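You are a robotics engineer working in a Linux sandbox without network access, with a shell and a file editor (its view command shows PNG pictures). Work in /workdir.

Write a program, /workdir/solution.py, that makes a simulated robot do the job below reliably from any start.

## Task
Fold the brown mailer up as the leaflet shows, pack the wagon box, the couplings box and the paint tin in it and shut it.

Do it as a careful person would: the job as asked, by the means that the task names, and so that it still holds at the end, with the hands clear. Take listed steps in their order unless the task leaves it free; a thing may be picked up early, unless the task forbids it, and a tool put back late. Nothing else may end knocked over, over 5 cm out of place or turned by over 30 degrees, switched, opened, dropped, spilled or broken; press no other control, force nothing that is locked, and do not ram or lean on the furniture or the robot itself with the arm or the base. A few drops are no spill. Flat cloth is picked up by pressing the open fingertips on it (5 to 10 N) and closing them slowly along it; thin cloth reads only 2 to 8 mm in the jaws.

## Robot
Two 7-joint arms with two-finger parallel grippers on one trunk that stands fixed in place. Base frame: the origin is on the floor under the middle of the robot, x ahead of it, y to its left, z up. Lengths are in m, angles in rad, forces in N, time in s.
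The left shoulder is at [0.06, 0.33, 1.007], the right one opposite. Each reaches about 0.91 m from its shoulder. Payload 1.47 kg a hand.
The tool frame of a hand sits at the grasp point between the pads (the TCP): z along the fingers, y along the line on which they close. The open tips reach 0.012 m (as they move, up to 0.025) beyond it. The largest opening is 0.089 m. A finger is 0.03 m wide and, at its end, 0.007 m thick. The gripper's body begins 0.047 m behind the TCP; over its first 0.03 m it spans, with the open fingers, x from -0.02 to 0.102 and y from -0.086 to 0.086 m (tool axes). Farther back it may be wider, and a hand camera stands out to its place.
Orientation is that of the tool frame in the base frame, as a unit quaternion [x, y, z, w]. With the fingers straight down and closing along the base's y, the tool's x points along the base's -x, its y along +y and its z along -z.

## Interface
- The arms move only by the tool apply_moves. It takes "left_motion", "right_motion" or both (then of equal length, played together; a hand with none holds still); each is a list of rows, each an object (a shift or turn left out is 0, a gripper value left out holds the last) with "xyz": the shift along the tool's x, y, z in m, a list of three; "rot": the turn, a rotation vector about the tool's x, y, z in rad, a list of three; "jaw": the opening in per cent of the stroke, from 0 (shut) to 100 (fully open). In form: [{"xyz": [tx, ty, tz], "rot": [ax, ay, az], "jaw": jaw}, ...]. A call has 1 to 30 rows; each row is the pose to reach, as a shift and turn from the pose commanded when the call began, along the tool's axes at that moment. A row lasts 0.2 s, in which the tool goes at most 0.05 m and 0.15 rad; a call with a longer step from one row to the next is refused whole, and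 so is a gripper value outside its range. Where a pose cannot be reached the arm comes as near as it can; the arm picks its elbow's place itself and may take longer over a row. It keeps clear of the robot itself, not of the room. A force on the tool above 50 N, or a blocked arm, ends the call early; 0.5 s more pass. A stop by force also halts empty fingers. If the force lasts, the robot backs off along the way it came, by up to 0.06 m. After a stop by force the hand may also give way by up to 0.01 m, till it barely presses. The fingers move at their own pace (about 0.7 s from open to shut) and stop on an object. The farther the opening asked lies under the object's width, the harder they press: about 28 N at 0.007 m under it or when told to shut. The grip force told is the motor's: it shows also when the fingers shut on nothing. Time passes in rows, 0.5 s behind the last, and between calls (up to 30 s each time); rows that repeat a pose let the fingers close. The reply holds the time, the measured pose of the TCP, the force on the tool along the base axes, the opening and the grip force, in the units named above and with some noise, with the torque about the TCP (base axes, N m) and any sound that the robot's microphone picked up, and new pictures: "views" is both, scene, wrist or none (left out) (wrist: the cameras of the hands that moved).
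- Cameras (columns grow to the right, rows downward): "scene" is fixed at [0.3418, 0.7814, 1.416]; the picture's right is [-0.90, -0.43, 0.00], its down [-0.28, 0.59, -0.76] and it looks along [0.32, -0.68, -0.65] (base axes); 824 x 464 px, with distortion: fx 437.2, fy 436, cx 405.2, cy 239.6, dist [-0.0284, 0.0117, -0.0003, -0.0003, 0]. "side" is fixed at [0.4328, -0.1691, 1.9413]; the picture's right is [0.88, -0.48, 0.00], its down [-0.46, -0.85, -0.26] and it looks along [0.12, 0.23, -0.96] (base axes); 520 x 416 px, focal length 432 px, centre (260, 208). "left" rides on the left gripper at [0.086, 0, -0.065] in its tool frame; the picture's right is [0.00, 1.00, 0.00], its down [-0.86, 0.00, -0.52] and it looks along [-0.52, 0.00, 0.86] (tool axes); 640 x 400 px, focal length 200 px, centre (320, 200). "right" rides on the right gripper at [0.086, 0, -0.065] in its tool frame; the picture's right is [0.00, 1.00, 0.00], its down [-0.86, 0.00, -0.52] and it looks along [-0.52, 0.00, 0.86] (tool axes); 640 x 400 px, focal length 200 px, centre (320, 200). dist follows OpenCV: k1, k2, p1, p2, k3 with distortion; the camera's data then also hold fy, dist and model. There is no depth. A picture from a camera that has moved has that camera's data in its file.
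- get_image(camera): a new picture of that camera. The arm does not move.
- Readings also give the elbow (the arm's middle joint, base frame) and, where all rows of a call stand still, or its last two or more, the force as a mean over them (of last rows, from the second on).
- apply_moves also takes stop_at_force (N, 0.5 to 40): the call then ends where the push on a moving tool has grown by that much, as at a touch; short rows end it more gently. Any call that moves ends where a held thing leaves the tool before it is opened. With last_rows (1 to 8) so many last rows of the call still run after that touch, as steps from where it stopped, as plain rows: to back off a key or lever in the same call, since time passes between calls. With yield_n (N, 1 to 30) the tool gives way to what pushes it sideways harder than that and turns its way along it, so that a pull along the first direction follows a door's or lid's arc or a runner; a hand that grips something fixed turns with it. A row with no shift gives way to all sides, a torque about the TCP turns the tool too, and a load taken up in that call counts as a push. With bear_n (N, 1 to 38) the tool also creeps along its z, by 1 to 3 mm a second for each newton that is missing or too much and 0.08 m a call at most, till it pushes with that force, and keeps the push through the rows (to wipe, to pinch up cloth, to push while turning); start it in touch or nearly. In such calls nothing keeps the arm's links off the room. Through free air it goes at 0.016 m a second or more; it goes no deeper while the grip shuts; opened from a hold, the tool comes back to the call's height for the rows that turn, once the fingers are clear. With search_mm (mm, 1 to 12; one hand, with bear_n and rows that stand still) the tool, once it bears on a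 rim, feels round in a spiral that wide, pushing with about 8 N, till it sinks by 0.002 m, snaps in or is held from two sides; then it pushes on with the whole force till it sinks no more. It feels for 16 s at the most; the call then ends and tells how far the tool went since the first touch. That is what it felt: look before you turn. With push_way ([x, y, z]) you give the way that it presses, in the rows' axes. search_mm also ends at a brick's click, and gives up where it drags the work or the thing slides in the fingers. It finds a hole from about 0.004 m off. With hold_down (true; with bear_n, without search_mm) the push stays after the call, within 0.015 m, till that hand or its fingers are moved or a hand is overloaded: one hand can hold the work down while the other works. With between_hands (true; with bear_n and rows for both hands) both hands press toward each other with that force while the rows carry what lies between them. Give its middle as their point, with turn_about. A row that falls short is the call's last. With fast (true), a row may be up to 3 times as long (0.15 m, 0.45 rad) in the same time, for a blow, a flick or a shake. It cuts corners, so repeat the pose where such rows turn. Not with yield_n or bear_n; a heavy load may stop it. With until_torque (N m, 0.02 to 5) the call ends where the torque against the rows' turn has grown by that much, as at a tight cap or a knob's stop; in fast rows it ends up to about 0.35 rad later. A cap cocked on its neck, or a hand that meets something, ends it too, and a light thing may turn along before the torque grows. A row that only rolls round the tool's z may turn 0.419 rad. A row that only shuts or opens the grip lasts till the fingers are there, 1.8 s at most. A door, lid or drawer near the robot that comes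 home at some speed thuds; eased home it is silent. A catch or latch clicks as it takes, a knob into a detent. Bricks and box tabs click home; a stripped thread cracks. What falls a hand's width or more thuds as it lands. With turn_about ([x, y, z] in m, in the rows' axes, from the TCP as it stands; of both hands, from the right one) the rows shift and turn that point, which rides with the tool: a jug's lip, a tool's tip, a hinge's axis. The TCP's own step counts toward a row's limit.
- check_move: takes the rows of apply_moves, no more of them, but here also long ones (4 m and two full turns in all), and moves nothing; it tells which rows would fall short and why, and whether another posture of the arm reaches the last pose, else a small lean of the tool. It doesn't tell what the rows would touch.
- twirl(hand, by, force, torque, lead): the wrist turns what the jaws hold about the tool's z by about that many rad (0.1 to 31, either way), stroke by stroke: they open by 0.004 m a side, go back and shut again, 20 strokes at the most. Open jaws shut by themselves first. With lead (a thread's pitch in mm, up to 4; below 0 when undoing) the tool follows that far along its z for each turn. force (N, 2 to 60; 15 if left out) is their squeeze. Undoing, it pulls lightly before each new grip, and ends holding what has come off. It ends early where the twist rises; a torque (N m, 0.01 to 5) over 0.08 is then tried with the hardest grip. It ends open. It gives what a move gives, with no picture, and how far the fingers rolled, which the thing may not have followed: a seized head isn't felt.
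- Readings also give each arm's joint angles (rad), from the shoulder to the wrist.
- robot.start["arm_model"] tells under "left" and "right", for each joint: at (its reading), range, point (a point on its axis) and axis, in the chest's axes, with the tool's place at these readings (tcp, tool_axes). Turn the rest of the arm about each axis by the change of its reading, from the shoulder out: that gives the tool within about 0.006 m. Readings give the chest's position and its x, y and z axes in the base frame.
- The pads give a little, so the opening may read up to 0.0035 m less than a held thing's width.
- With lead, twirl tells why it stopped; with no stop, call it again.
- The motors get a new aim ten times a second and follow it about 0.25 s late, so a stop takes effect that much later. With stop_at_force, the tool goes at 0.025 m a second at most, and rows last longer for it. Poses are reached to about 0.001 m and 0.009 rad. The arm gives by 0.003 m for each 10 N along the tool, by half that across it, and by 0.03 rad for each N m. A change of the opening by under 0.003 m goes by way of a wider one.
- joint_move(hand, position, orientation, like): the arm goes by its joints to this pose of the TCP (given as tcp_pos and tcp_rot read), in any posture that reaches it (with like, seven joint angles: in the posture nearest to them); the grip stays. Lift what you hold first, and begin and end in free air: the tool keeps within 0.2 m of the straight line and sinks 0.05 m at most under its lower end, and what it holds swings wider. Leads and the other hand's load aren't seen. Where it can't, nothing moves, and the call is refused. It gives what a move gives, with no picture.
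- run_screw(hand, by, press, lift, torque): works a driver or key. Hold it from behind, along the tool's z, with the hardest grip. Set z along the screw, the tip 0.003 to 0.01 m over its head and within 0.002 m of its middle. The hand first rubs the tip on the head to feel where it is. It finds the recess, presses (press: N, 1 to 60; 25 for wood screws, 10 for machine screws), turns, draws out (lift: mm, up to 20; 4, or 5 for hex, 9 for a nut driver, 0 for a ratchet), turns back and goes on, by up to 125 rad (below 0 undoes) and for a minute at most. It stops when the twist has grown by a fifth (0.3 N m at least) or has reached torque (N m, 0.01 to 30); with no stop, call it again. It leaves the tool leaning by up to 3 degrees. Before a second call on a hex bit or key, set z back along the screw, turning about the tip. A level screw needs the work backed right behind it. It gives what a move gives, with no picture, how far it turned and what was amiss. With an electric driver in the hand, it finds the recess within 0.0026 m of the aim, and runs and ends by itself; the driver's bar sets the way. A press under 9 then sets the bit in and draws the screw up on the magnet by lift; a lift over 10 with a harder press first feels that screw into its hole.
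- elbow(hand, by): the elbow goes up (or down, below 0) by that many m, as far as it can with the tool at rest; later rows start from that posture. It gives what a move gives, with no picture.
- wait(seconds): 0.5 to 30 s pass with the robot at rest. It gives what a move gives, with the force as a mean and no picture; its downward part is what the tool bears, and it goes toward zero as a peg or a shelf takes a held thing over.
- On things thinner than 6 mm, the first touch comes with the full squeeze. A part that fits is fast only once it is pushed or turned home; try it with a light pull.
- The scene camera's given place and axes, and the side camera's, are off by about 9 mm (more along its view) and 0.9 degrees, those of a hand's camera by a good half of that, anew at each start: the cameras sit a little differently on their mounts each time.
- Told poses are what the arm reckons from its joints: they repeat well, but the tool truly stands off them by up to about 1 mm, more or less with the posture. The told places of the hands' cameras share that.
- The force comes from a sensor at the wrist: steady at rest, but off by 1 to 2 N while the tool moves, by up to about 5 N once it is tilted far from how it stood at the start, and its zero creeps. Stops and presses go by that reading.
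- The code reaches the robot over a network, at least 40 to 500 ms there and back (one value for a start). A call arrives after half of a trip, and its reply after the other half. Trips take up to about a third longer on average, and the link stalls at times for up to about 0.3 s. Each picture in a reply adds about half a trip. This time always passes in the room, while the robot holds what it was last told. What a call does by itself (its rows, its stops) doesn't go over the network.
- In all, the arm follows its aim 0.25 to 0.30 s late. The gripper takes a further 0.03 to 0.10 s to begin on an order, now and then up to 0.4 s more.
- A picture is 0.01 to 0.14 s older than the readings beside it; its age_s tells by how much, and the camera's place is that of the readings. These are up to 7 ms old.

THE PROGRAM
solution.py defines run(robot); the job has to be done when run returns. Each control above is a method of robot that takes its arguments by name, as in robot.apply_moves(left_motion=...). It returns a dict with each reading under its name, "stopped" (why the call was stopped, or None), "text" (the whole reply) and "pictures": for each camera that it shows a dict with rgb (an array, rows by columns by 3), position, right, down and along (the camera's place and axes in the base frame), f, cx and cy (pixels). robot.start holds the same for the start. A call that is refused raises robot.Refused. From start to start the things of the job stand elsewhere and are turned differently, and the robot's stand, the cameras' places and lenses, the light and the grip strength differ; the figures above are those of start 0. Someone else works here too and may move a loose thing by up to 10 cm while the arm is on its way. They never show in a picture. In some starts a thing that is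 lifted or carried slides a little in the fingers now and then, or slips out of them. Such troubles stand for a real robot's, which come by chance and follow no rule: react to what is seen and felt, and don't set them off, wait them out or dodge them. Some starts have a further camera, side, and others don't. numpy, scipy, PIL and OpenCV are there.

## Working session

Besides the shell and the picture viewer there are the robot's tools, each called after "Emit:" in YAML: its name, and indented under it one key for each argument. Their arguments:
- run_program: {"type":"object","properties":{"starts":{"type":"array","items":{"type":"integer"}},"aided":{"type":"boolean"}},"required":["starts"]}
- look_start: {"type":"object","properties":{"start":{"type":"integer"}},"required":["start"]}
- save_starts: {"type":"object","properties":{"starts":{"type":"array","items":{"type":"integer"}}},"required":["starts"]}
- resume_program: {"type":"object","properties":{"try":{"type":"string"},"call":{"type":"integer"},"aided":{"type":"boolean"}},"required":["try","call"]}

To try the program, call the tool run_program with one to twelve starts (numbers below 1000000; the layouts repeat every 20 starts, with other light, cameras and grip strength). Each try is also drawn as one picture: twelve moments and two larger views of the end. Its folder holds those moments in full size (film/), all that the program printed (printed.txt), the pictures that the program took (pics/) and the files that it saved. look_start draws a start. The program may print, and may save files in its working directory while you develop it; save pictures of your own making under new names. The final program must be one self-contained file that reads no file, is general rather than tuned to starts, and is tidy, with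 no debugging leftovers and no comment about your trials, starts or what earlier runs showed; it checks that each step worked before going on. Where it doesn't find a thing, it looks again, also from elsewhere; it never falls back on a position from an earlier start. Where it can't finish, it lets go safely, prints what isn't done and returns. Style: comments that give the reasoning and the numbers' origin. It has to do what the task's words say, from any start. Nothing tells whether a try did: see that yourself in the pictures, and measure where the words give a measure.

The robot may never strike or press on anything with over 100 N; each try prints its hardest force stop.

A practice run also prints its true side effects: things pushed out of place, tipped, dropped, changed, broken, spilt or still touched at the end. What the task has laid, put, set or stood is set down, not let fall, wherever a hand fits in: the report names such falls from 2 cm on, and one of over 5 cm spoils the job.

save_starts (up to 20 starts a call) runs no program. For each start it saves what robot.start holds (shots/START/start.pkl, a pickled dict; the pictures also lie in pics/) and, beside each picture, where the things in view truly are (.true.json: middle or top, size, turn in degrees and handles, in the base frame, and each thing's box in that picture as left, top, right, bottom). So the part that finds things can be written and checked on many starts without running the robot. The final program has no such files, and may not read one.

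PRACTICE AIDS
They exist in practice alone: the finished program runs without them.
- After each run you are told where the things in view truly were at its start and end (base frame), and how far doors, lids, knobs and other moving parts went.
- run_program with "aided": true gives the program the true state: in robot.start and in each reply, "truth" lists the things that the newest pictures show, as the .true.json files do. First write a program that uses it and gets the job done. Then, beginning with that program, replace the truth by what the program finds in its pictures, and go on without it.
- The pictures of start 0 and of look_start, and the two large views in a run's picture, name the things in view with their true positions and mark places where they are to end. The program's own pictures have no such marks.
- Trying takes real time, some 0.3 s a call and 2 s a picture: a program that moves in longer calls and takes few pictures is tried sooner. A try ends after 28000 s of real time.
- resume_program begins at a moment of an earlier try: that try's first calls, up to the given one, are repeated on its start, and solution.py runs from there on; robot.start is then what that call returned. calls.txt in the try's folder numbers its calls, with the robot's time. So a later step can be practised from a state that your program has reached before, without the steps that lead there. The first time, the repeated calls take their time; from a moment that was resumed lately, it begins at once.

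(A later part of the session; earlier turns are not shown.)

Emit:
run_program:
  starts: [21,24,26,30,31,32,35,36,37,39,29,33]
  aided: true

```text
start 21: the program ran to its end; ended at 785 s after 324 calls; force stops 0; side effects: none; picture: runs/059_start21/film.png
truly, at the start (base frame, m): brown mailer middle [0.458, 0.211, 0.741], turned -105.0 degrees; wagon box middle [0.652, -0.15, 0.761], turned -11.0 degrees; brown mailer inside top [0.462, 0.21, 0.743], turned -105.0 degrees; couplings box middle [0.641, -0.23, 0.756], turned -22.0 degrees; paint tin middle [0.602, -0.298, 0.761], turned -15.0 degrees; brown mailer right outer wall middle [0.427, 0.091, 0.741], turned to -0.0 degrees (shut 90.0, open 0.0); brown mailer right front ear middle [0.346, 0.121, 0.741], turned to -0.0 degrees (shut 90.0, open 0.0); brown mailer right wall top middle [0.418, 0.058, 0.741], turned to 0.0 degrees (shut 90.0, open 0.0); brown mailer front wall middle [0.375, 0.233, 0.741], turned to 0.0 degrees (shut 90.0, open 0.0); brown mailer right back ear middle [0.512, 0.078, 0.741], turned to 0.0 degrees (shut 90.0, open 0.0); brown mailer back wall middle [0.543, 0.188, 0.741], turned to -0.0 degrees (shut 90.0, open 0.0); brown mailer right inner wall middle [0.41, 0.026, 0.741], turned to 0.0 degrees (shut 90.0, open 0.0); brown mailer left outer wall middle [0.49, 0.331, 0.741], turned to -0.0 degrees (shut 90.0, open 0.0); brown mailer right lid wing middle [0.599, 0.066, 0.741], turned to 0.0 degrees (shut 90.0, open 0.0); brown mailer lid middle [0.625, 0.167, 0.741], turned to -0.0 degrees (shut 90.0, open 0.0); brown mailer left front ear middle [0.405, 0.343, 0.741], turned to -0.0 degrees (shut 90.0, open 0.0)
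truly, at the end (base frame, m): brown mailer middle [0.404, 0.129, 0.741], turned -88.0 degrees; wagon box middle [0.388, 0.15, 0.758], turned 91.0 degrees; brown mailer inside top [0.408, 0.129, 0.743], turned -88.0 degrees; couplings box middle [0.435, 0.151, 0.753], turned 91.0 degrees; paint tin middle [0.409, 0.075, 0.758], turned 74.0 degrees; brown mailer right wall top middle [0.407, 0.039, 0.802], turned to 92.3 degrees (shut 90.0, open 0.0); brown mailer left wall top middle [0.401, 0.22, 0.802], turned to 93.5 degrees (shut 90.0, open 0.0); brown mailer right lid wing middle [0.411, 0.047, 0.778], turned to 89.0 degrees (shut 90.0, open 0.0); brown mailer left lid wing middle [0.406, 0.212, 0.778], turned to 89.0 degrees (shut 90.0, open 0.0); brown mailer left back ear middle [0.434, 0.22, 0.772], turned to 89.5 degrees (shut 90.0, open 0.0); brown mailer right outer wall middle [0.407, 0.036, 0.772], turned to 89.5 degrees (shut 90.0, open 0.0); brown mailer right back ear middle [0.439, 0.04, 0.772], turned to 89.5 degrees (shut 90.0, open 0.0); brown mailer right inner wall middle [0.406, 0.043, 0.772], turned to 87.0 degrees (shut 90.0, open 0.0); brown mailer left outer wall middle [0.401, 0.223, 0.772], turned to 89.5 degrees (shut 90.0, open 0.0); brown mailer left inner wall middle [0.401, 0.216, 0.772], turned to 85.8 degrees (shut 90.0, open 0.0); brown mailer right front ear middle [0.372, 0.038, 0.773], turned to 89.5 degrees (shut 90.0, open 0.0)
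truly, parts that move: brown mailer right outer wall turns from 90 (shut) to 0 (open) degrees: -0 at the start, -0.1 to 90.3 on the way, 89.5 at the end; brown mailer right front ear turns from 90 (shut) to 0 (open) degrees: -0 at the start, -0 to 148.8 on the way, 89.5 at the end; brown mailer right wall top turns from 90 (shut) to 0 (open) degrees: 0 at the start, -0.2 to 99.4 on the way, 92.3 at the end; brown mailer front wall turns from 90 (shut) to 0 (open) degrees: 0 at the start, 0 to 131.7 on the way, 85 at the end; brown mailer right back ear turns from 90 (shut) to 0 (open) degrees: 0 at the start, 0 to 146.3 on the way, 89.5 at the end; brown mailer back wall turns from 90 (shut) to 0 (open) degrees: -0 at the start, -0 to 129.6 on the way, 87.3 at the end; brown mailer right inner wall turns from 90 (shut) to 0 (open) degrees: 0 at the start, 0 to 108.5 on the way, 87 at the end; brown mailer left outer wall turns from 90 (shut) to 0 (open) degrees: -0 at the start, -0 to 90.4 on the way, 89.5 at the end
The mailer is folded, packed and shut.

start 24: the program ran to its end; ended at 692 s after 323 calls; force stops 0; side effects: none; picture: runs/059_start24/film.png
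truly, at the start (base frame, m): brown mailer middle [0.45, 0.115, 0.741], turned -64.0 degrees; wagon box middle [0.698, -0.181, 0.761], turned -59.0 degrees; brown mailer inside top [0.453, 0.116, 0.743], turned -64.0 degrees; couplings box middle [0.632, -0.226, 0.756], turned -70.0 degrees; paint tin middle [0.556, -0.243, 0.761], turned -63.0 degrees; brown mailer back wall middle [0.528, 0.153, 0.741], turned to -0.0 degrees (shut 90.0, open 0.0); brown mailer front wall middle [0.372, 0.077, 0.741], turned to 0.0 degrees (shut 90.0, open 0.0); brown mailer left outer wall middle [0.395, 0.226, 0.741], turned to -0.0 degrees (shut 90.0, open 0.0); brown mailer left back ear middle [0.476, 0.255, 0.741], turned to 0.0 degrees (shut 90.0, open 0.0); brown mailer left front ear middle [0.322, 0.181, 0.741], turned to -0.0 degrees (shut 90.0, open 0.0); brown mailer left wall top middle [0.381, 0.257, 0.741], turned to 0.0 degrees (shut 90.0, open 0.0); brown mailer right outer wall middle [0.504, 0.003, 0.741], turned to -0.0 degrees (shut 90.0, open 0.0); brown mailer left inner wall middle [0.366, 0.287, 0.741], turned to 0.0 degrees (shut 90.0, open 0.0); brown mailer right back ear middle [0.577, 0.049, 0.741], turned to 0.0 degrees (shut 90.0, open 0.0); brown mailer right front ear middle [0.423, -0.026, 0.741], turned to -0.0 degrees (shut 90.0, open 0.0); brown mailer lid middle [0.605, 0.19, 0.741], turned to -0.0 degrees (shut 90.0, open 0.0)
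truly, at the end (base frame, m): brown mailer middle [0.407, 0.13, 0.741], turned -87.0 degrees; wagon box middle [0.391, 0.15, 0.758], turned 91.0 degrees; brown mailer inside top [0.411, 0.13, 0.743], turned -87.0 degrees; couplings box middle [0.436, 0.15, 0.753], turned 91.0 degrees; paint tin middle [0.413, 0.075, 0.758], turned 20.0 degrees; brown mailer right wall top middle [0.411, 0.04, 0.803], turned to 88.8 degrees (shut 90.0, open 0.0); brown mailer left wall top middle [0.403, 0.22, 0.803], turned to 90.3 degrees (shut 90.0, open 0.0); brown mailer right lid wing middle [0.416, 0.048, 0.778], turned to 89.0 degrees (shut 90.0, open 0.0); brown mailer right outer wall middle [0.411, 0.036, 0.772], turned to 89.5 degrees (shut 90.0, open 0.0); brown mailer right back ear middle [0.445, 0.041, 0.772], turned to 89.5 degrees (shut 90.0, open 0.0); brown mailer left lid wing middle [0.408, 0.212, 0.778], turned to 89.0 degrees (shut 90.0, open 0.0); brown mailer right inner wall middle [0.411, 0.044, 0.773], turned to 90.5 degrees (shut 90.0, open 0.0); brown mailer left back ear middle [0.436, 0.221, 0.772], turned to 89.5 degrees (shut 90.0, open 0.0); brown mailer right front ear middle [0.377, 0.038, 0.773], turned to 89.4 degrees (shut 90.0, open 0.0); brown mailer left outer wall middle [0.403, 0.223, 0.772], turned to 89.5 degrees (shut 90.0, open 0.0); brown mailer lid middle [0.412, 0.13, 0.8], turned to 95.4 degrees (shut 90.0, open 0.0)
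truly, parts that move: brown mailer back wall turns from 90 (shut) to 0 (open) degrees: -0 at the start, -0 to 130.8 on the way, 86.6 at the end; brown mailer front wall turns from 90 (shut) to 0 (open) degrees: 0 at the start, 0 to 131.9 on the way, 84.9 at the end; brown mailer left outer wall turns from 90 (shut) to 0 (open) degrees: -0 at the start, -0 to 90.4 on the way, 89.5 at the end; brown mailer left back ear turns from 90 (shut) to 0 (open) degrees: 0 at the start, 0 to 146.8 on the way, 89.5 at the end; brown mailer left front ear turns from 90 (shut) to 0 (open) degrees: -0 at the start, -0 to 151 on the way, 89.4 at the end; brown mailer left wall top turns from 90 (shut) to 0 (open) degrees: 0 at the start, 0 to 91.1 on the way, 90.3 at the end; brown mailer right outer wall turns from 90 (shut) to 0 (open) degrees: -0 at the start, -0.1 to 90.4 on the way, 89.5 at the end; brown mailer left inner wall turns from 90 (shut) to 0 (open) degrees: 0 at the start, 0 to 108.9 on the way, 89 at the end
The mailer is folded, packed and shut.

start 26: the program ran to its end; ended at 700 s after 344 calls; force stops 1, the hardest at 50 N; side effects: none; picture: runs/059_start26/film.png
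truly, at the start (base frame, m): brown mailer middle [0.377, 0.12, 0.741], turned -99.0 degrees; wagon box middle [0.621, -0.155, 0.761], turned -22.0 degrees; brown mailer inside top [0.381, 0.119, 0.743], turned -99.0 degrees; couplings box middle [0.595, -0.231, 0.756], turned -33.0 degrees; paint tin middle [0.545, -0.29, 0.761], turned -26.0 degrees; goods board middle [0.589, -0.222, 0.743], turned -26.0 degrees; brown mailer back wall middle [0.463, 0.107, 0.741], turned to -0.0 degrees (shut 90.0, open 0.0); brown mailer lid middle [0.547, 0.093, 0.741], turned to -0.0 degrees (shut 90.0, open 0.0); brown mailer left back ear middle [0.479, 0.22, 0.741], turned to 0.0 degrees (shut 90.0, open 0.0); brown mailer right back ear middle [0.444, -0.007, 0.741], turned to 0.0 degrees (shut 90.0, open 0.0); brown mailer left outer wall middle [0.396, 0.243, 0.741], turned to -0.0 degrees (shut 90.0, open 0.0); brown mailer left lid wing middle [0.564, 0.197, 0.741], turned to 0.0 degrees (shut 90.0, open 0.0); brown mailer right outer wall middle [0.358, -0.003, 0.741], turned to -0.0 degrees (shut 90.0, open 0.0); brown mailer right lid wing middle [0.532, -0.01, 0.741], turned to 0.0 degrees (shut 90.0, open 0.0); brown mailer front wall middle [0.291, 0.133, 0.741], turned to 0.0 degrees (shut 90.0, open 0.0); brown mailer right inner wall middle [0.347, -0.069, 0.741], turned to 0.0 degrees (shut 90.0, open 0.0)
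truly, at the end (base frame, m): brown mailer middle [0.395, 0.13, 0.741], turned -89.0 degrees; wagon box middle [0.374, 0.154, 0.758], turned 90.0 degrees; brown mailer inside top [0.399, 0.13, 0.743], turned -89.0 degrees; couplings box middle [0.423, 0.152, 0.753], turned 91.0 degrees; paint tin middle [0.396, 0.078, 0.758], turned 61.0 degrees; brown mailer right wall top middle [0.397, 0.04, 0.802], turned to 91.1 degrees (shut 90.0, open 0.0); brown mailer left wall top middle [0.393, 0.22, 0.802], turned to 92.5 degrees (shut 90.0, open 0.0); brown mailer right lid wing middle [0.399, 0.048, 0.778], turned to 89.0 degrees (shut 90.0, open 0.0); brown mailer left lid wing middle [0.396, 0.212, 0.778], turned to 89.0 degrees (shut 90.0, open 0.0); brown mailer right outer wall middle [0.397, 0.036, 0.772], turned to 89.5 degrees (shut 90.0, open 0.0); brown mailer right inner wall middle [0.397, 0.044, 0.772], turned to 88.2 degrees (shut 90.0, open 0.0); brown mailer right back ear middle [0.429, 0.041, 0.771], turned to 89.5 degrees (shut 90.0, open 0.0); brown mailer left back ear middle [0.425, 0.221, 0.771], turned to 89.5 degrees (shut 90.0, open 0.0); brown mailer left outer wall middle [0.393, 0.223, 0.772], turned to 89.5 degrees (shut 90.0, open 0.0); brown mailer left inner wall middle [0.393, 0.216, 0.772], turned to 86.8 degrees (shut 90.0, open 0.0); brown mailer right front ear middle [0.364, 0.039, 0.772], turned to 89.5 degrees (shut 90.0, open 0.0)
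truly, parts that move: brown mailer back wall turns from 90 (shut) to 0 (open) degrees: -0 at the start, -0 to 132.1 on the way, 89.6 at the end; brown mailer lid turns from 90 (shut) to 0 (open) degrees: -0 at the start, -53.4 to 92.4 on the way, 92.4 at the end; brown mailer left back ear turns from 90 (shut) to 0 (open) degrees: 0 at the start, 0 to 146.6 on the way, 89.5 at the end; brown mailer right back ear turns from 90 (shut) to 0 (open) degrees: 0 at the start, 0 to 146.6 on the way, 89.5 at the end; brown mailer left outer wall turns from 90 (shut) to 0 (open) degrees: -0 at the start, -0.2 to 90.3 on the way, 89.5 at the end; brown mailer left lid wing turns from 90 (shut) to 0 (open) degrees: 0 at the start, 0 to 111.7 on the way, 89 at the end; brown mailer right outer wall turns from 90 (shut) to 0 (open) degrees: -0 at the start, -0.1 to 90.4 on the way, 89.5 at the end; brown mailer right lid wing turns from 90 (shut) to 0 (open) degrees: 0 at the start, 0 to 112.6 on the way, 89 at the end
The mailer is folded, packed and shut.

start 30: the program ran to its end; ended at 1034 s after 422 calls; force stops 6, the hardest at 50 N; side effects: none; picture: runs/059_start30/film.png
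truly, at the start (base frame, m): brown mailer middle [0.342, 0.045, 0.741], turned -111.0 degrees; wagon box middle [0.49, -0.269, 0.761], turned 100.0 degrees; brown mailer inside top [0.346, 0.044, 0.743], turned -111.0 degrees; couplings box middle [0.569, -0.251, 0.756], turned 89.0 degrees; paint tin middle [0.646, -0.262, 0.761], turned 96.0 degrees; brown mailer back wall middle [0.424, 0.014, 0.741], turned to -0.0 degrees (shut 90.0, open 0.0); brown mailer left back ear middle [0.464, 0.121, 0.741], turned to 0.0 degrees (shut 90.0, open 0.0); brown mailer left outer wall middle [0.388, 0.161, 0.741], turned to -0.0 degrees (shut 90.0, open 0.0); brown mailer front wall middle [0.262, 0.077, 0.741], turned to 0.0 degrees (shut 90.0, open 0.0); brown mailer lid middle [0.503, -0.018, 0.741], turned to -0.0 degrees (shut 90.0, open 0.0); brown mailer left wall top middle [0.4, 0.192, 0.741], turned to 0.0 degrees (shut 90.0, open 0.0); goods board middle [0.565, -0.261, 0.743], turned 96.0 degrees; brown mailer right back ear middle [0.38, -0.093, 0.741], turned to 0.0 degrees (shut 90.0, open 0.0); brown mailer right outer wall middle [0.297, -0.07, 0.741], turned to -0.0 degrees (shut 90.0, open 0.0); brown mailer left front ear middle [0.305, 0.184, 0.741], turned to -0.0 degrees (shut 90.0, open 0.0); brown mailer left lid wing middle [0.542, 0.079, 0.741], turned to 0.0 degrees (shut 90.0, open 0.0)
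truly, at the end (base frame, m): brown mailer middle [0.384, 0.133, 0.741], turned -87.0 degrees; wagon box middle [0.365, 0.156, 0.758], turned -88.0 degrees; brown mailer inside top [0.388, 0.133, 0.743], turned -87.0 degrees; couplings box middle [0.411, 0.157, 0.753], turned -88.0 degrees; paint tin middle [0.392, 0.081, 0.758], turned -177.0 degrees; brown mailer right wall top middle [0.388, 0.043, 0.803], turned to 89.6 degrees (shut 90.0, open 0.0); brown mailer left wall top middle [0.38, 0.223, 0.802], turned to 91.0 degrees (shut 90.0, open 0.0); brown mailer right lid wing middle [0.392, 0.051, 0.778], turned to 89.0 degrees (shut 90.0, open 0.0); brown mailer right back ear middle [0.421, 0.045, 0.772], turned to 89.5 degrees (shut 90.0, open 0.0); brown mailer right outer wall middle [0.388, 0.04, 0.772], turned to 89.5 degrees (shut 90.0, open 0.0); brown mailer right inner wall middle [0.388, 0.047, 0.773], turned to 89.8 degrees (shut 90.0, open 0.0); brown mailer left back ear middle [0.412, 0.225, 0.772], turned to 89.5 degrees (shut 90.0, open 0.0); brown mailer left lid wing middle [0.384, 0.216, 0.778], turned to 89.0 degrees (shut 90.0, open 0.0); brown mailer right front ear middle [0.354, 0.041, 0.773], turned to 89.4 degrees (shut 90.0, open 0.0); brown mailer left outer wall middle [0.379, 0.227, 0.772], turned to 89.5 degrees (shut 90.0, open 0.0); brown mailer lid middle [0.388, 0.133, 0.8], turned to 94.5 degrees (shut 90.0, open 0.0)
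truly, parts that move: brown mailer back wall turns from 90 (shut) to 0 (open) degrees: -0 at the start, -0 to 130.8 on the way, 87.6 at the end; brown mailer left back ear turns from 90 (shut) to 0 (open) degrees: 0 at the start, 0 to 146.9 on the way, 89.5 at the end; brown mailer left outer wall turns from 90 (shut) to 0 (open) degrees: -0 at the start, -0 to 90.4 on the way, 89.5 at the end; brown mailer front wall turns from 90 (shut) to 0 (open) degrees: 0 at the start, 0 to 131.7 on the way, 85 at the end; brown mailer lid turns from 90 (shut) to 0 (open) degrees: -0 at the start, -52.5 to 94.7 on the way, 94.5 at the end; brown mailer left wall top turns from 90 (shut) to 0 (open) degrees: 0 at the start, 0 to 91.7 on the way, 91 at the end; brown mailer right back ear turns from 90 (shut) to 0 (open) degrees: 0 at the start, 0 to 145.4 on the way, 89.5 at the end; brown mailer right outer wall turns from 90 (shut) to 0 (open) degrees: -0 at the start, -0.1 to 90.3 on the way, 89.5 at the end
Broke off: stopped in row 4 (right hand): the force on the tool passed its limit at 50 N (the readings are from after the stop); the commanded pose is now the measured one
Broke off: stopped in row 4 (right hand): the force on the tool passed its limit at 50 N (the readings are from after the stop); the commanded pose is now the measured one
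Stopped: four attempts failed. Not done: shut the lid.

start 31: the program ran to its end; ended at 694 s after 328 calls; force stops 2, the hardest at 50 N; side effects: none; picture: runs/059_start31/film.png
truly, at the start (base frame, m): brown mailer middle [0.383, 0.084, 0.741], turned -88.0 degrees; wagon box middle [0.457, -0.352, 0.761], turned -163.0 degrees; brown mailer inside top [0.387, 0.084, 0.743], turned -88.0 degrees; couplings box middle [0.428, -0.276, 0.756], turned -174.0 degrees; paint tin middle [0.431, -0.198, 0.761], turned -167.0 degrees; goods board middle [0.439, -0.279, 0.743], turned -167.0 degrees; brown mailer right outer wall middle [0.388, -0.04, 0.741], turned to -0.0 degrees (shut 90.0, open 0.0); brown mailer back wall middle [0.47, 0.087, 0.741], turned to -0.0 degrees (shut 90.0, open 0.0); brown mailer front wall middle [0.296, 0.081, 0.741], turned to 0.0 degrees (shut 90.0, open 0.0); brown mailer right back ear middle [0.473, -0.028, 0.741], turned to 0.0 degrees (shut 90.0, open 0.0); brown mailer right front ear middle [0.302, -0.034, 0.741], turned to -0.0 degrees (shut 90.0, open 0.0); brown mailer right wall top middle [0.389, -0.074, 0.741], turned to 0.0 degrees (shut 90.0, open 0.0); brown mailer right inner wall middle [0.39, -0.107, 0.741], turned to 0.0 degrees (shut 90.0, open 0.0); brown mailer left outer wall middle [0.379, 0.208, 0.741], turned to -0.0 degrees (shut 90.0, open 0.0); brown mailer lid middle [0.555, 0.09, 0.741], turned to -0.0 degrees (shut 90.0, open 0.0); brown mailer left back ear middle [0.465, 0.202, 0.741], turned to 0.0 degrees (shut 90.0, open 0.0)
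truly, at the end (base frame, m): brown mailer middle [0.396, 0.13, 0.741], turned -88.0 degrees; brown mailer inside top [0.4, 0.13, 0.743], turned -88.0 degrees; couplings box middle [0.423, 0.152, 0.753], turned -89.0 degrees; paint tin middle [0.398, 0.078, 0.758], turned -95.0 degrees; brown mailer right wall top middle [0.398, 0.04, 0.802], turned to 91.6 degrees (shut 90.0, open 0.0); brown mailer left wall top middle [0.393, 0.22, 0.802], turned to 92.9 degrees (shut 90.0, open 0.0); brown mailer right lid wing middle [0.401, 0.048, 0.778], turned to 89.0 degrees (shut 90.0, open 0.0); brown mailer left lid wing middle [0.396, 0.213, 0.778], turned to 89.0 degrees (shut 90.0, open 0.0); brown mailer right outer wall middle [0.399, 0.037, 0.772], turned to 89.5 degrees (shut 90.0, open 0.0); brown mailer left back ear middle [0.425, 0.221, 0.771], turned to 89.5 degrees (shut 90.0, open 0.0); brown mailer right back ear middle [0.43, 0.041, 0.771], turned to 89.5 degrees (shut 90.0, open 0.0); brown mailer right inner wall middle [0.398, 0.044, 0.772], turned to 87.7 degrees (shut 90.0, open 0.0); brown mailer left outer wall middle [0.393, 0.224, 0.772], turned to 89.5 degrees (shut 90.0, open 0.0); brown mailer left inner wall middle [0.393, 0.217, 0.772], turned to 86.4 degrees (shut 90.0, open 0.0); brown mailer right front ear middle [0.364, 0.039, 0.773], turned to 89.5 degrees (shut 90.0, open 0.0); brown mailer lid middle [0.398, 0.13, 0.8], turned to 93.3 degrees (shut 90.0, open 0.0)
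truly, parts that move: brown mailer right outer wall turns from 90 (shut) to 0 (open) degrees: -0 at the start, -0.1 to 90.4 on the way, 89.5 at the end; brown mailer back wall turns from 90 (shut) to 0 (open) degrees: -0 at the start, -0 to 133 on the way, 89 at the end; brown mailer front wall turns from 90 (shut) to 0 (open) degrees: 0 at the start, 0 to 132.4 on the way, 85 at the end; brown mailer right back ear turns from 90 (shut) to 0 (open) degrees: 0 at the start, 0 to 146 on the way, 89.5 at the end; brown mailer right front ear turns from 90 (shut) to 0 (open) degrees: -0 at the start, -0 to 148.7 on the way, 89.5 at the end; brown mailer right wall top turns from 90 (shut) to 0 (open) degrees: 0 at the start, -0.1 to 99 on the way, 91.6 at the end; brown mailer right inner wall turns from 90 (shut) to 0 (open) degrees: 0 at the start, 0 to 109.5 on the way, 87.7 at the end; brown mailer left outer wall turns from 90 (shut) to 0 (open) degrees: -0 at the start, -0 to 90.4 on the way, 89.5 at the end
The mailer is folded, packed and shut.

start 32: the program ran to its end; ended at 800 s after 342 calls; force stops 1, the hardest at 50 N; side effects: none; picture: runs/059_start32/film.png
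truly, at the start (base frame, m): brown mailer middle [0.374, 0.158, 0.741], turned -105.0 degrees; wagon box middle [0.585, -0.089, 0.761], turned 19.0 degrees; brown mailer inside top [0.378, 0.157, 0.743], turned -105.0 degrees; couplings box middle [0.615, -0.164, 0.756], turned 8.0 degrees; paint tin middle [0.615, -0.242, 0.761], turned 15.0 degrees; brown mailer back wall middle [0.458, 0.135, 0.741], turned to -0.0 degrees (shut 90.0, open 0.0); goods board middle [0.604, -0.162, 0.743], turned 15.0 degrees; brown mailer lid middle [0.541, 0.113, 0.741], turned to -0.0 degrees (shut 90.0, open 0.0); brown mailer left back ear middle [0.487, 0.246, 0.741], turned to 0.0 degrees (shut 90.0, open 0.0); brown mailer right back ear middle [0.426, 0.025, 0.741], turned to 0.0 degrees (shut 90.0, open 0.0); brown mailer left outer wall middle [0.407, 0.278, 0.741], turned to -0.0 degrees (shut 90.0, open 0.0); brown mailer left lid wing middle [0.569, 0.213, 0.741], turned to 0.0 degrees (shut 90.0, open 0.0); brown mailer right outer wall middle [0.341, 0.039, 0.741], turned to -0.0 degrees (shut 90.0, open 0.0); brown mailer front wall middle [0.291, 0.181, 0.741], turned to 0.0 degrees (shut 90.0, open 0.0); brown mailer right lid wing middle [0.513, 0.012, 0.741], turned to 0.0 degrees (shut 90.0, open 0.0); brown mailer left wall top middle [0.416, 0.31, 0.741], turned to 0.0 degrees (shut 90.0, open 0.0)
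truly, at the end (base frame, m): brown mailer middle [0.403, 0.128, 0.741], turned -88.0 degrees; wagon box middle [0.385, 0.149, 0.758], turned 92.0 degrees; brown mailer inside top [0.407, 0.128, 0.743], turned -88.0 degrees; couplings box middle [0.429, 0.149, 0.753], turned 92.0 degrees; paint tin middle [0.407, 0.075, 0.758], turned 99.0 degrees; brown mailer right wall top middle [0.407, 0.037, 0.803], turned to 89.2 degrees (shut 90.0, open 0.0); brown mailer left wall top middle [0.399, 0.218, 0.802], turned to 90.6 degrees (shut 90.0, open 0.0); brown mailer right lid wing middle [0.411, 0.045, 0.778], turned to 89.0 degrees (shut 90.0, open 0.0); brown mailer right outer wall middle [0.407, 0.034, 0.772], turned to 89.5 degrees (shut 90.0, open 0.0); brown mailer left lid wing middle [0.404, 0.21, 0.778], turned to 89.0 degrees (shut 90.0, open 0.0); brown mailer right back ear middle [0.439, 0.039, 0.772], turned to 89.5 degrees (shut 90.0, open 0.0); brown mailer right inner wall middle [0.406, 0.041, 0.773], turned to 90.1 degrees (shut 90.0, open 0.0); brown mailer left back ear middle [0.432, 0.219, 0.772], turned to 89.5 degrees (shut 90.0, open 0.0); brown mailer left outer wall middle [0.399, 0.221, 0.772], turned to 89.5 degrees (shut 90.0, open 0.0); brown mailer right front ear middle [0.373, 0.036, 0.773], turned to 89.5 degrees (shut 90.0, open 0.0); brown mailer lid middle [0.407, 0.128, 0.801], turned to 94.5 degrees (shut 90.0, open 0.0)
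truly, parts that move: brown mailer back wall turns from 90 (shut) to 0 (open) degrees: -0 at the start, -0 to 129.6 on the way, 87.3 at the end; brown mailer lid turns from 90 (shut) to 0 (open) degrees: -0 at the start, -54.2 to 94.5 on the way, 94.5 at the end; brown mailer left back ear turns from 90 (shut) to 0 (open) degrees: 0 at the start, 0 to 147.4 on the way, 89.5 at the end; brown mailer right back ear turns from 90 (shut) to 0 (open) degrees: 0 at the start, 0 to 145.8 on the way, 89.5 at the end; brown mailer left outer wall turns from 90 (shut) to 0 (open) degrees: -0 at the start, -0 to 90.3 on the way, 89.5 at the end; brown mailer left lid wing turns from 90 (shut) to 0 (open) degrees: 0 at the start, 0 to 109.9 on the way, 89 at the end; brown mailer right outer wall turns from 90 (shut) to 0 (open) degrees: -0 at the start, -0.1 to 90 on the way, 89.5 at the end; brown mailer front wall turns from 90 (shut) to 0 (open) degrees: 0 at the start, 0 to 133.9 on the way, 85.3 at the end
The mailer is folded, packed and shut.

start 35: the program ran to its end; ended at 850 s after 349 calls; force stops 0; side effects: none; picture: runs/059_start35/film.png
truly, at the start (base frame, m): brown mailer middle [0.358, 0.165, 0.741], turned -62.0 degrees; wagon box middle [0.498, -0.169, 0.761], turned -76.0 degrees; brown mailer inside top [0.361, 0.167, 0.743], turned -62.0 degrees; couplings box middle [0.421, -0.192, 0.756], turned -87.0 degrees; paint tin middle [0.344, -0.185, 0.761], turned -80.0 degrees; goods board middle [0.424, -0.181, 0.743], turned -80.0 degrees; brown mailer back wall middle [0.435, 0.206, 0.741], turned to -0.0 degrees (shut 90.0, open 0.0); brown mailer right back ear middle [0.487, 0.103, 0.741], turned to 0.0 degrees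 (shut 90.0, open 0.0); brown mailer lid middle [0.51, 0.246, 0.741], turned to -0.0 degrees (shut 90.0, open 0.0); brown mailer right outer wall middle [0.416, 0.055, 0.741], turned to -0.0 degrees (shut 90.0, open 0.0); brown mailer right lid wing middle [0.559, 0.153, 0.741], turned to 0.0 degrees (shut 90.0, open 0.0); brown mailer right wall top middle [0.431, 0.025, 0.741], turned to 0.0 degrees (shut 90.0, open 0.0); brown mailer left back ear middle [0.38, 0.307, 0.741], turned to 0.0 degrees (shut 90.0, open 0.0); brown mailer front wall middle [0.281, 0.124, 0.741], turned to 0.0 degrees (shut 90.0, open 0.0); brown mailer left outer wall middle [0.3, 0.275, 0.741], turned to -0.0 degrees (shut 90.0, open 0.0); brown mailer left lid wing middle [0.462, 0.338, 0.741], turned to 0.0 degrees (shut 90.0, open 0.0)
truly, at the end (base frame, m): brown mailer middle [0.406, 0.13, 0.741], turned -88.0 degrees; wagon box middle [0.39, 0.153, 0.758], turned -88.0 degrees; brown mailer inside top [0.41, 0.13, 0.743], turned -88.0 degrees; couplings box middle [0.433, 0.153, 0.753], turned 92.0 degrees; paint tin middle [0.411, 0.076, 0.758], turned -15.0 degrees; brown mailer right wall top middle [0.41, 0.039, 0.802], turned to 91.7 degrees (shut 90.0, open 0.0); brown mailer left wall top middle [0.403, 0.22, 0.802], turned to 92.9 degrees (shut 90.0, open 0.0); brown mailer right lid wing middle [0.41, 0.047, 0.778], turned to 89.0 degrees (shut 90.0, open 0.0); brown mailer right outer wall middle [0.41, 0.036, 0.772], turned to 89.6 degrees (shut 90.0, open 0.0); brown mailer left lid wing middle [0.404, 0.212, 0.778], turned to 89.0 degrees (shut 90.0, open 0.0); brown mailer right inner wall middle [0.41, 0.043, 0.772], turned to 87.7 degrees (shut 90.0, open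 0.0); brown mailer left back ear middle [0.434, 0.221, 0.77], turned to 89.5 degrees (shut 90.0, open 0.0); brown mailer right back ear middle [0.44, 0.041, 0.77], turned to 89.5 degrees (shut 90.0, open 0.0); brown mailer left outer wall middle [0.403, 0.223, 0.772], turned to 89.6 degrees (shut 90.0, open 0.0); brown mailer left inner wall middle [0.403, 0.216, 0.772], turned to 86.4 degrees (shut 90.0, open 0.0); brown mailer right front ear middle [0.378, 0.038, 0.771], turned to 89.5 degrees (shut 90.0, open 0.0)
truly, parts that move: brown mailer back wall turns from 90 (shut) to 0 (open) degrees: -0 at the start, -0.1 to 133.2 on the way, 91.3 at the end; brown mailer right back ear turns from 90 (shut) to 0 (open) degrees: 0 at the start, 0 to 149 on the way, 89.5 at the end; brown mailer lid turns from 90 (shut) to 0 (open) degrees: -0 at the start, -53.4 to 91.1 on the way, 91.1 at the end; brown mailer right outer wall turns from 90 (shut) to 0 (open) degrees: -0 at the start, -0.1 to 90.4 on the way, 89.6 at the end; brown mailer right lid wing turns from 90 (shut) to 0 (open) degrees: 0 at the start, 0 to 114 on the way, 89 at the end; brown mailer right wall top turns from 90 (shut) to 0 (open) degrees: 0 at the start, 0 to 99.3 on the way, 91.7 at the end; brown mailer left back ear turns from 90 (shut) to 0 (open) degrees: 0 at the start, 0 to 145.7 on the way, 89.5 at the end; brown mailer front wall turns from 90 (shut) to 0 (open) degrees: 0 at the start, 0 to 134.4 on the way, 89 at the end
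The mailer is folded, packed and shut.

start 36: the program ran to its end; ended at 466 s after 192 calls; force stops 3, the hardest at 50 N; side effects: none; picture: runs/059_start36/film.png
truly, at the start (base frame, m): brown mailer middle [0.443, 0.224, 0.741], turned -110.0 degrees; wagon box middle [0.458, -0.11, 0.761], turned -19.0 degrees; brown mailer inside top [0.447, 0.223, 0.743], turned -110.0 degrees; couplings box middle [0.436, -0.188, 0.756], turned -30.0 degrees; paint tin middle [0.388, -0.249, 0.761], turned -23.0 degrees; goods board middle [0.429, -0.179, 0.743], turned -23.0 degrees; brown mailer front wall middle [0.361, 0.254, 0.741], turned to 0.0 degrees (shut 90.0, open 0.0); brown mailer right outer wall middle [0.401, 0.108, 0.741], turned to -0.0 degrees (shut 90.0, open 0.0); brown mailer back wall middle [0.525, 0.194, 0.741], turned to -0.0 degrees (shut 90.0, open 0.0); brown mailer right front ear middle [0.323, 0.145, 0.741], turned to -0.0 degrees (shut 90.0, open 0.0); brown mailer right wall top middle [0.389, 0.076, 0.741], turned to 0.0 degrees (shut 90.0, open 0.0); brown mailer right back ear middle [0.484, 0.087, 0.741], turned to 0.0 degrees (shut 90.0, open 0.0); brown mailer right inner wall middle [0.378, 0.044, 0.741], turned to 0.0 degrees (shut 90.0, open 0.0); brown mailer left outer wall middle [0.485, 0.341, 0.741], turned to -0.0 degrees (shut 90.0, open 0.0); brown mailer left front ear middle [0.401, 0.361, 0.741], turned to -0.0 degrees (shut 90.0, open 0.0); brown mailer left back ear middle [0.562, 0.303, 0.741], turned to 0.0 degrees (shut 90.0, open 0.0)
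truly, at the end (base frame, m): brown mailer middle [0.461, 0.278, 0.741], turned -102.0 degrees; wagon box middle [0.462, -0.104, 0.761], turned -16.0 degrees; brown mailer inside top [0.465, 0.277, 0.743], turned -102.0 degrees; couplings box middle [0.436, -0.187, 0.756], turned -30.0 degrees; paint tin middle [0.389, -0.248, 0.761], turned -23.0 degrees; brown mailer right lid wing middle [0.558, 0.151, 0.836], turned to 0.1 degrees (shut 90.0, open 0.0); brown mailer right inner wall middle [0.433, 0.14, 0.824], turned to 1.8 degrees (shut 90.0, open 0.0); brown mailer left lid wing middle [0.601, 0.356, 0.836], turned to 0.0 degrees (shut 90.0, open 0.0); brown mailer tuck flap middle [0.631, 0.243, 0.897], turned to 16.9 degrees (shut 90.0, open 0.0); brown mailer right wall top middle [0.434, 0.148, 0.792], turned to 24.7 degrees (shut 90.0, open 0.0); brown mailer right back ear middle [0.487, 0.176, 0.778], turned to 79.2 degrees (shut 90.0, open 0.0); brown mailer lid middle [0.579, 0.254, 0.835], turned to -23.2 degrees (shut 90.0, open 0.0); brown mailer left inner wall middle [0.498, 0.454, 0.783], turned to 3.7 degrees (shut 90.0, open 0.0); brown mailer left back ear middle [0.525, 0.361, 0.778], turned to 80.0 degrees (shut 90.0, open 0.0); brown mailer right outer wall middle [0.438, 0.168, 0.765], turned to 50.6 degrees (shut 90.0, open 0.0); brown mailer left front ear middle [0.437, 0.379, 0.778], turned to 80.7 degrees (shut 90.0, open 0.0)
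truly, parts that move: brown mailer front wall turns from 90 (shut) to 0 (open) degrees: 0 at the start, 0 to 133.1 on the way, 68.4 at the end; brown mailer right outer wall turns from 90 (shut) to 0 (open) degrees: -0 at the start, -0.1 to 90.4 on the way, 50.6 at the end; brown mailer back wall turns from 90 (shut) to 0 (open) degrees: -0 at the start, -0 to 133.8 on the way, 66.7 at the end; brown mailer right front ear turns from 90 (shut) to 0 (open) degrees: -0 at the start, -0 to 149.9 on the way, 81.3 at the end; brown mailer right wall top turns from 90 (shut) to 0 (open) degrees: 0 at the start, 0 to 53 on the way, 24.7 at the end; brown mailer right back ear turns from 90 (shut) to 0 (open) degrees: 0 at the start, 0 to 146 on the way, 79.2 at the end; brown mailer right inner wall turns from 90 (shut) to 0 (open) degrees: 0 at the start, 0 to 11.7 on the way, 1.8 at the end; brown mailer left outer wall turns from 90 (shut) to 0 (open) degrees: -0 at the start, -0 to 47.2 on the way, 17.4 at the end
Broke off: stopped in row 3 (right hand): the force on the tool passed its limit at 50 N (the readings are from after the stop); the commanded pose is now the measured one
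Broke off: the right hand fell short
Broke off: the left hand fell short
Stopped: the right hand fell short. Not done: lock the right side wall; lock the left side wall; pack the goods; crease the lid's flaps; put the wings in; shut the lid.

start 37: the program ran to its end; ended at 699 s after 334 calls; force stops 0; side effects: none; picture: runs/059_start37/film.png
truly, at the start (base frame, m): brown mailer middle [0.363, 0.113, 0.741], turned -57.0 degrees; wagon box middle [0.628, -0.256, 0.761], turned -147.0 degrees; brown mailer inside top [0.367, 0.116, 0.743], turned -57.0 degrees; couplings box middle [0.58, -0.191, 0.756], turned -158.0 degrees; paint tin middle [0.562, -0.115, 0.761], turned -151.0 degrees; brown mailer back wall middle [0.436, 0.161, 0.741], turned to -0.0 degrees (shut 90.0, open 0.0); brown mailer lid middle [0.507, 0.208, 0.741], turned to -0.0 degrees (shut 90.0, open 0.0); brown mailer left back ear middle [0.372, 0.256, 0.741], turned to 0.0 degrees (shut 90.0, open 0.0); brown mailer left lid wing middle [0.451, 0.296, 0.741], turned to 0.0 degrees (shut 90.0, open 0.0); brown mailer right back ear middle [0.498, 0.064, 0.741], turned to 0.0 degrees (shut 90.0, open 0.0); brown mailer left outer wall middle [0.295, 0.217, 0.741], turned to -0.0 degrees (shut 90.0, open 0.0); brown mailer right lid wing middle [0.565, 0.121, 0.741], turned to 0.0 degrees (shut 90.0, open 0.0); brown mailer right outer wall middle [0.431, 0.01, 0.741], turned to -0.0 degrees (shut 90.0, open 0.0); brown mailer tuck flap middle [0.576, 0.253, 0.741], turned to -0.0 degrees (shut 90.0, open 0.0); brown mailer left wall top middle [0.277, 0.245, 0.741], turned to 0.0 degrees (shut 90.0, open 0.0); brown mailer right inner wall middle [0.468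, -0.046, 0.741], turned to 0.0 degrees (shut 90.0, open 0.0)
truly, at the end (base frame, m): brown mailer middle [0.405, 0.131, 0.741], turned -91.0 degrees; wagon box middle [0.389, 0.154, 0.758], turned -92.0 degrees; brown mailer inside top [0.409, 0.131, 0.743], turned -91.0 degrees; couplings box middle [0.431, 0.151, 0.753], turned 89.0 degrees; paint tin middle [0.406, 0.077, 0.758], turned -85.0 degrees; brown mailer right wall top middle [0.403, 0.041, 0.803], turned to 90.2 degrees (shut 90.0, open 0.0); brown mailer left wall top middle [0.406, 0.221, 0.802], turned to 91.4 degrees (shut 90.0, open 0.0); brown mailer right lid wing middle [0.407, 0.048, 0.778], turned to 89.0 degrees (shut 90.0, open 0.0); brown mailer left lid wing middle [0.41, 0.213, 0.778], turned to 89.0 degrees (shut 90.0, open 0.0); brown mailer right back ear middle [0.436, 0.04, 0.772], turned to 89.5 degrees (shut 90.0, open 0.0); brown mailer right outer wall middle [0.403, 0.037, 0.772], turned to 89.5 degrees (shut 90.0, open 0.0); brown mailer left back ear middle [0.439, 0.22, 0.772], turned to 89.5 degrees (shut 90.0, open 0.0); brown mailer right inner wall middle [0.403, 0.044, 0.773], turned to 89.1 degrees (shut 90.0, open 0.0); brown mailer left outer wall middle [0.406, 0.224, 0.772], turned to 89.5 degrees (shut 90.0, open 0.0); brown mailer left inner wall middle [0.406, 0.217, 0.772], turned to 87.9 degrees (shut 90.0, open 0.0); brown mailer lid middle [0.409, 0.131, 0.8], turned to 94.5 degrees (shut 90.0, open 0.0)
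truly, parts that move: brown mailer back wall turns from 90 (shut) to 0 (open) degrees: -0 at the start, -0.1 to 128.9 on the way, 87.6 at the end; brown mailer lid turns from 90 (shut) to 0 (open) degrees: -0 at the start, -52.2 to 94.5 on the way, 94.5 at the end; brown mailer left back ear turns from 90 (shut) to 0 (open) degrees: 0 at the start, 0 to 147.1 on the way, 89.5 at the end; brown mailer left lid wing turns from 90 (shut) to 0 (open) degrees: 0 at the start, 0 to 113.4 on the way, 89 at the end; brown mailer right back ear turns from 90 (shut) to 0 (open) degrees: 0 at the start, 0 to 145.6 on the way, 89.5 at the end; brown mailer left outer wall turns from 90 (shut) to 0 (open) degrees: -0 at the start, -0 to 90.4 on the way, 89.5 at the end; brown mailer right lid wing turns from 90 (shut) to 0 (open) degrees: 0 at the start, 0 to 110 on the way, 89 at the end; brown mailer right outer wall turns from 90 (shut) to 0 (open) degrees: -0 at the start, -0.1 to 90.3 on the way, 89.5 at the end
The mailer is folded, packed and shut.

start 39: the program ran to its end; ended at 802 s after 338 calls; force stops 0; side effects: none; picture: runs/059_start39/film.png
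truly, at the start (base frame, m): brown mailer middle [0.435, 0.173, 0.741], turned -114.0 degrees; wagon box middle [0.574, -0.288, 0.761], turned 117.0 degrees; brown mailer inside top [0.439, 0.171, 0.743], turned -114.0 degrees; couplings box middle [0.643, -0.247, 0.756], turned 106.0 degrees; paint tin middle [0.72, -0.235, 0.761], turned 113.0 degrees; brown mailer left back ear middle [0.56, 0.244, 0.741], turned to 0.0 degrees (shut 90.0, open 0.0); brown mailer left lid wing middle [0.635, 0.199, 0.741], turned to 0.0 degrees (shut 90.0, open 0.0); brown mailer back wall middle [0.515, 0.138, 0.741], turned to -0.0 degrees (shut 90.0, open 0.0); brown mailer lid middle [0.593, 0.104, 0.741], turned to -0.0 degrees (shut 90.0, open 0.0); brown mailer left outer wall middle [0.485, 0.286, 0.741], turned to -0.0 degrees (shut 90.0, open 0.0); brown mailer left wall top middle [0.498, 0.317, 0.741], turned to 0.0 degrees (shut 90.0, open 0.0); brown mailer tuck flap middle [0.668, 0.071, 0.741], turned to -0.0 degrees (shut 90.0, open 0.0); brown mailer left inner wall middle [0.512, 0.348, 0.741], turned to 0.0 degrees (shut 90.0, open 0.0); brown mailer right lid wing middle [0.551, 0.008, 0.741], turned to 0.0 degrees (shut 90.0, open 0.0); brown mailer right back ear middle [0.467, 0.033, 0.741], turned to 0.0 degrees (shut 90.0, open 0.0); brown mailer left front ear middle [0.403, 0.313, 0.741], turned to -0.0 degrees (shut 90.0, open 0.0)
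truly, at the end (base frame, m): brown mailer middle [0.401, 0.13, 0.741], turned -88.0 degrees; wagon box middle [0.384, 0.149, 0.758], turned -88.0 degrees; brown mailer inside top [0.405, 0.13, 0.743], turned -88.0 degrees; couplings box middle [0.431, 0.154, 0.753], turned -88.0 degrees; paint tin middle [0.403, 0.08, 0.758], turned -164.0 degrees; brown mailer right wall top middle [0.405, 0.039, 0.802], turned to 90.9 degrees (shut 90.0, open 0.0); brown mailer left wall top middle [0.397, 0.22, 0.802], turned to 92.1 degrees (shut 90.0, open 0.0); brown mailer right lid wing middle [0.408, 0.047, 0.778], turned to 89.0 degrees (shut 90.0, open 0.0); brown mailer left lid wing middle [0.401, 0.212, 0.778], turned to 89.0 degrees (shut 90.0, open 0.0); brown mailer left back ear middle [0.429, 0.221, 0.771], turned to 89.5 degrees (shut 90.0, open 0.0); brown mailer right outer wall middle [0.405, 0.036, 0.772], turned to 89.5 degrees (shut 90.0, open 0.0); brown mailer right back ear middle [0.437, 0.041, 0.771], turned to 89.5 degrees (shut 90.0, open 0.0); brown mailer right inner wall middle [0.405, 0.043, 0.772], turned to 88.4 degrees (shut 90.0, open 0.0); brown mailer left outer wall middle [0.397, 0.223, 0.772], turned to 89.5 degrees (shut 90.0, open 0.0); brown mailer left inner wall middle [0.397, 0.216, 0.772], turned to 87.3 degrees (shut 90.0, open 0.0); brown mailer right front ear middle [0.37, 0.038, 0.773], turned to 89.4 degrees (shut 90.0, open 0.0)
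truly, parts that move: brown mailer left back ear turns from 90 (shut) to 0 (open) degrees: 0 at the start, 0 to 145.2 on the way, 89.5 at the end; brown mailer left lid wing turns from 90 (shut) to 0 (open) degrees: 0 at the start, 0 to 111.4 on the way, 89 at the end; brown mailer back wall turns from 90 (shut) to 0 (open) degrees: -0 at the start, -0 to 129.6 on the way, 88.1 at the end; brown mailer lid turns from 90 (shut) to 0 (open) degrees: -0 at the start, -52.3 to 94.3 on the way, 94.3 at the end; brown mailer left outer wall turns from 90 (shut) to 0 (open) degrees: -0 at the start, -0 to 90.4 on the way, 89.5 at the end; brown mailer left wall top turns from 90 (shut) to 0 (open) degrees: 0 at the start, -0.2 to 92.2 on the way, 92.1 at the end; brown mailer tuck flap turns from 90 (shut) to 0 (open) degrees: -0 at the start, -0.2 to 117.4 on the way, 84.8 at the end; brown mailer left inner wall turns from 90 (shut) to 0 (open) degrees: 0 at the start, 0 to 109.3 on the way, 87.3 at the end
Broke off: stopped in row 18 (right hand): the held thing left the tool; the commanded pose is now the measured one
Broke off: the wagon box is not in the jaws
The mailer is folded, packed and shut.

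start 29: the program ran to its end; ended at 920 s after 479 calls; force stops 1, the hardest at 50 N; side effects: none; picture: runs/059_start29/film.png
truly, at the start (base frame, m): brown mailer middle [0.689, 0.263, 0.741], turned 122.0 degrees; wagon box middle [0.609, -0.276, 0.761], turned -175.0 degrees; brown mailer inside top [0.686, 0.26, 0.743], turned 122.0 degrees; couplings box middle [0.598, -0.196, 0.756], turned 174.0 degrees; paint tin middle [0.617, -0.121, 0.761], turned -179.0 degrees; brown mailer right lid wing middle [0.487, 0.259, 0.741], turned to 0.0 degrees (shut 90.0, open 0.0); brown mailer right back ear middle [0.555, 0.314, 0.741], turned to 0.0 degrees (shut 90.0, open 0.0); brown mailer lid middle [0.543, 0.171, 0.741], turned to -0.0 degrees (shut 90.0, open 0.0); brown mailer tuck flap middle [0.474, 0.127, 0.741], turned to -0.0 degrees (shut 90.0, open 0.0); brown mailer back wall middle [0.615, 0.216, 0.741], turned to -0.0 degrees (shut 90.0, open 0.0); brown mailer right outer wall middle [0.623, 0.368, 0.741], turned to -0.0 degrees (shut 90.0, open 0.0); brown mailer right wall top middle [0.605, 0.396, 0.741], turned to 0.0 degrees (shut 90.0, open 0.0); goods board middle [0.608, -0.201, 0.743], turned -179.0 degrees; brown mailer right inner wall middle [0.587, 0.424, 0.741], turned to 0.0 degrees (shut 90.0, open 0.0); brown mailer left lid wing middle [0.598, 0.082, 0.741], turned to 0.0 degrees (shut 90.0, open 0.0); brown mailer left back ear middle [0.678, 0.12, 0.741], turned to 0.0 degrees (shut 90.0, open 0.0)
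truly, at the end (base frame, m): brown mailer middle [0.515, 0.125, 0.741], turned -91.0 degrees; wagon box middle [0.503, 0.144, 0.758], turned -90.0 degrees; brown mailer inside top [0.519, 0.125, 0.743], turned -91.0 degrees; couplings box middle [0.544, 0.145, 0.753], turned -90.0 degrees; paint tin middle [0.513, 0.077, 0.758], turned -110.0 degrees; brown mailer right lid wing middle [0.602, 0.02, 0.851], turned to 0.2 degrees (shut 90.0, open 0.0); brown mailer tuck flap middle [0.634, 0.124, 0.925], turned to 17.2 degrees (shut 90.0, open 0.0); brown mailer left lid wing middle [0.604, 0.229, 0.851], turned to 0.2 degrees (shut 90.0, open 0.0); brown mailer left wall top middle [0.516, 0.216, 0.803], turned to 87.9 degrees (shut 90.0, open 0.0); brown mailer lid middle [0.603, 0.124, 0.851], turned to -23.3 degrees (shut 90.0, open 0.0); brown mailer left outer wall middle [0.516, 0.219, 0.772], turned to 89.5 degrees (shut 90.0, open 0.0); brown mailer left front ear middle [0.483, 0.216, 0.772], turned to 89.5 degrees (shut 90.0, open 0.0); brown mailer right wall top middle [0.514, 0.035, 0.802], turned to 93.8 degrees (shut 90.0, open 0.0); brown mailer left inner wall middle [0.516, 0.212, 0.773], turned to 91.5 degrees (shut 90.0, open 0.0); brown mailer left back ear middle [0.55, 0.215, 0.773], turned to 89.4 degrees (shut 90.0, open 0.0); brown mailer right back ear middle [0.548, 0.035, 0.773], turned to 89.5 degrees (shut 90.0, open 0.0)
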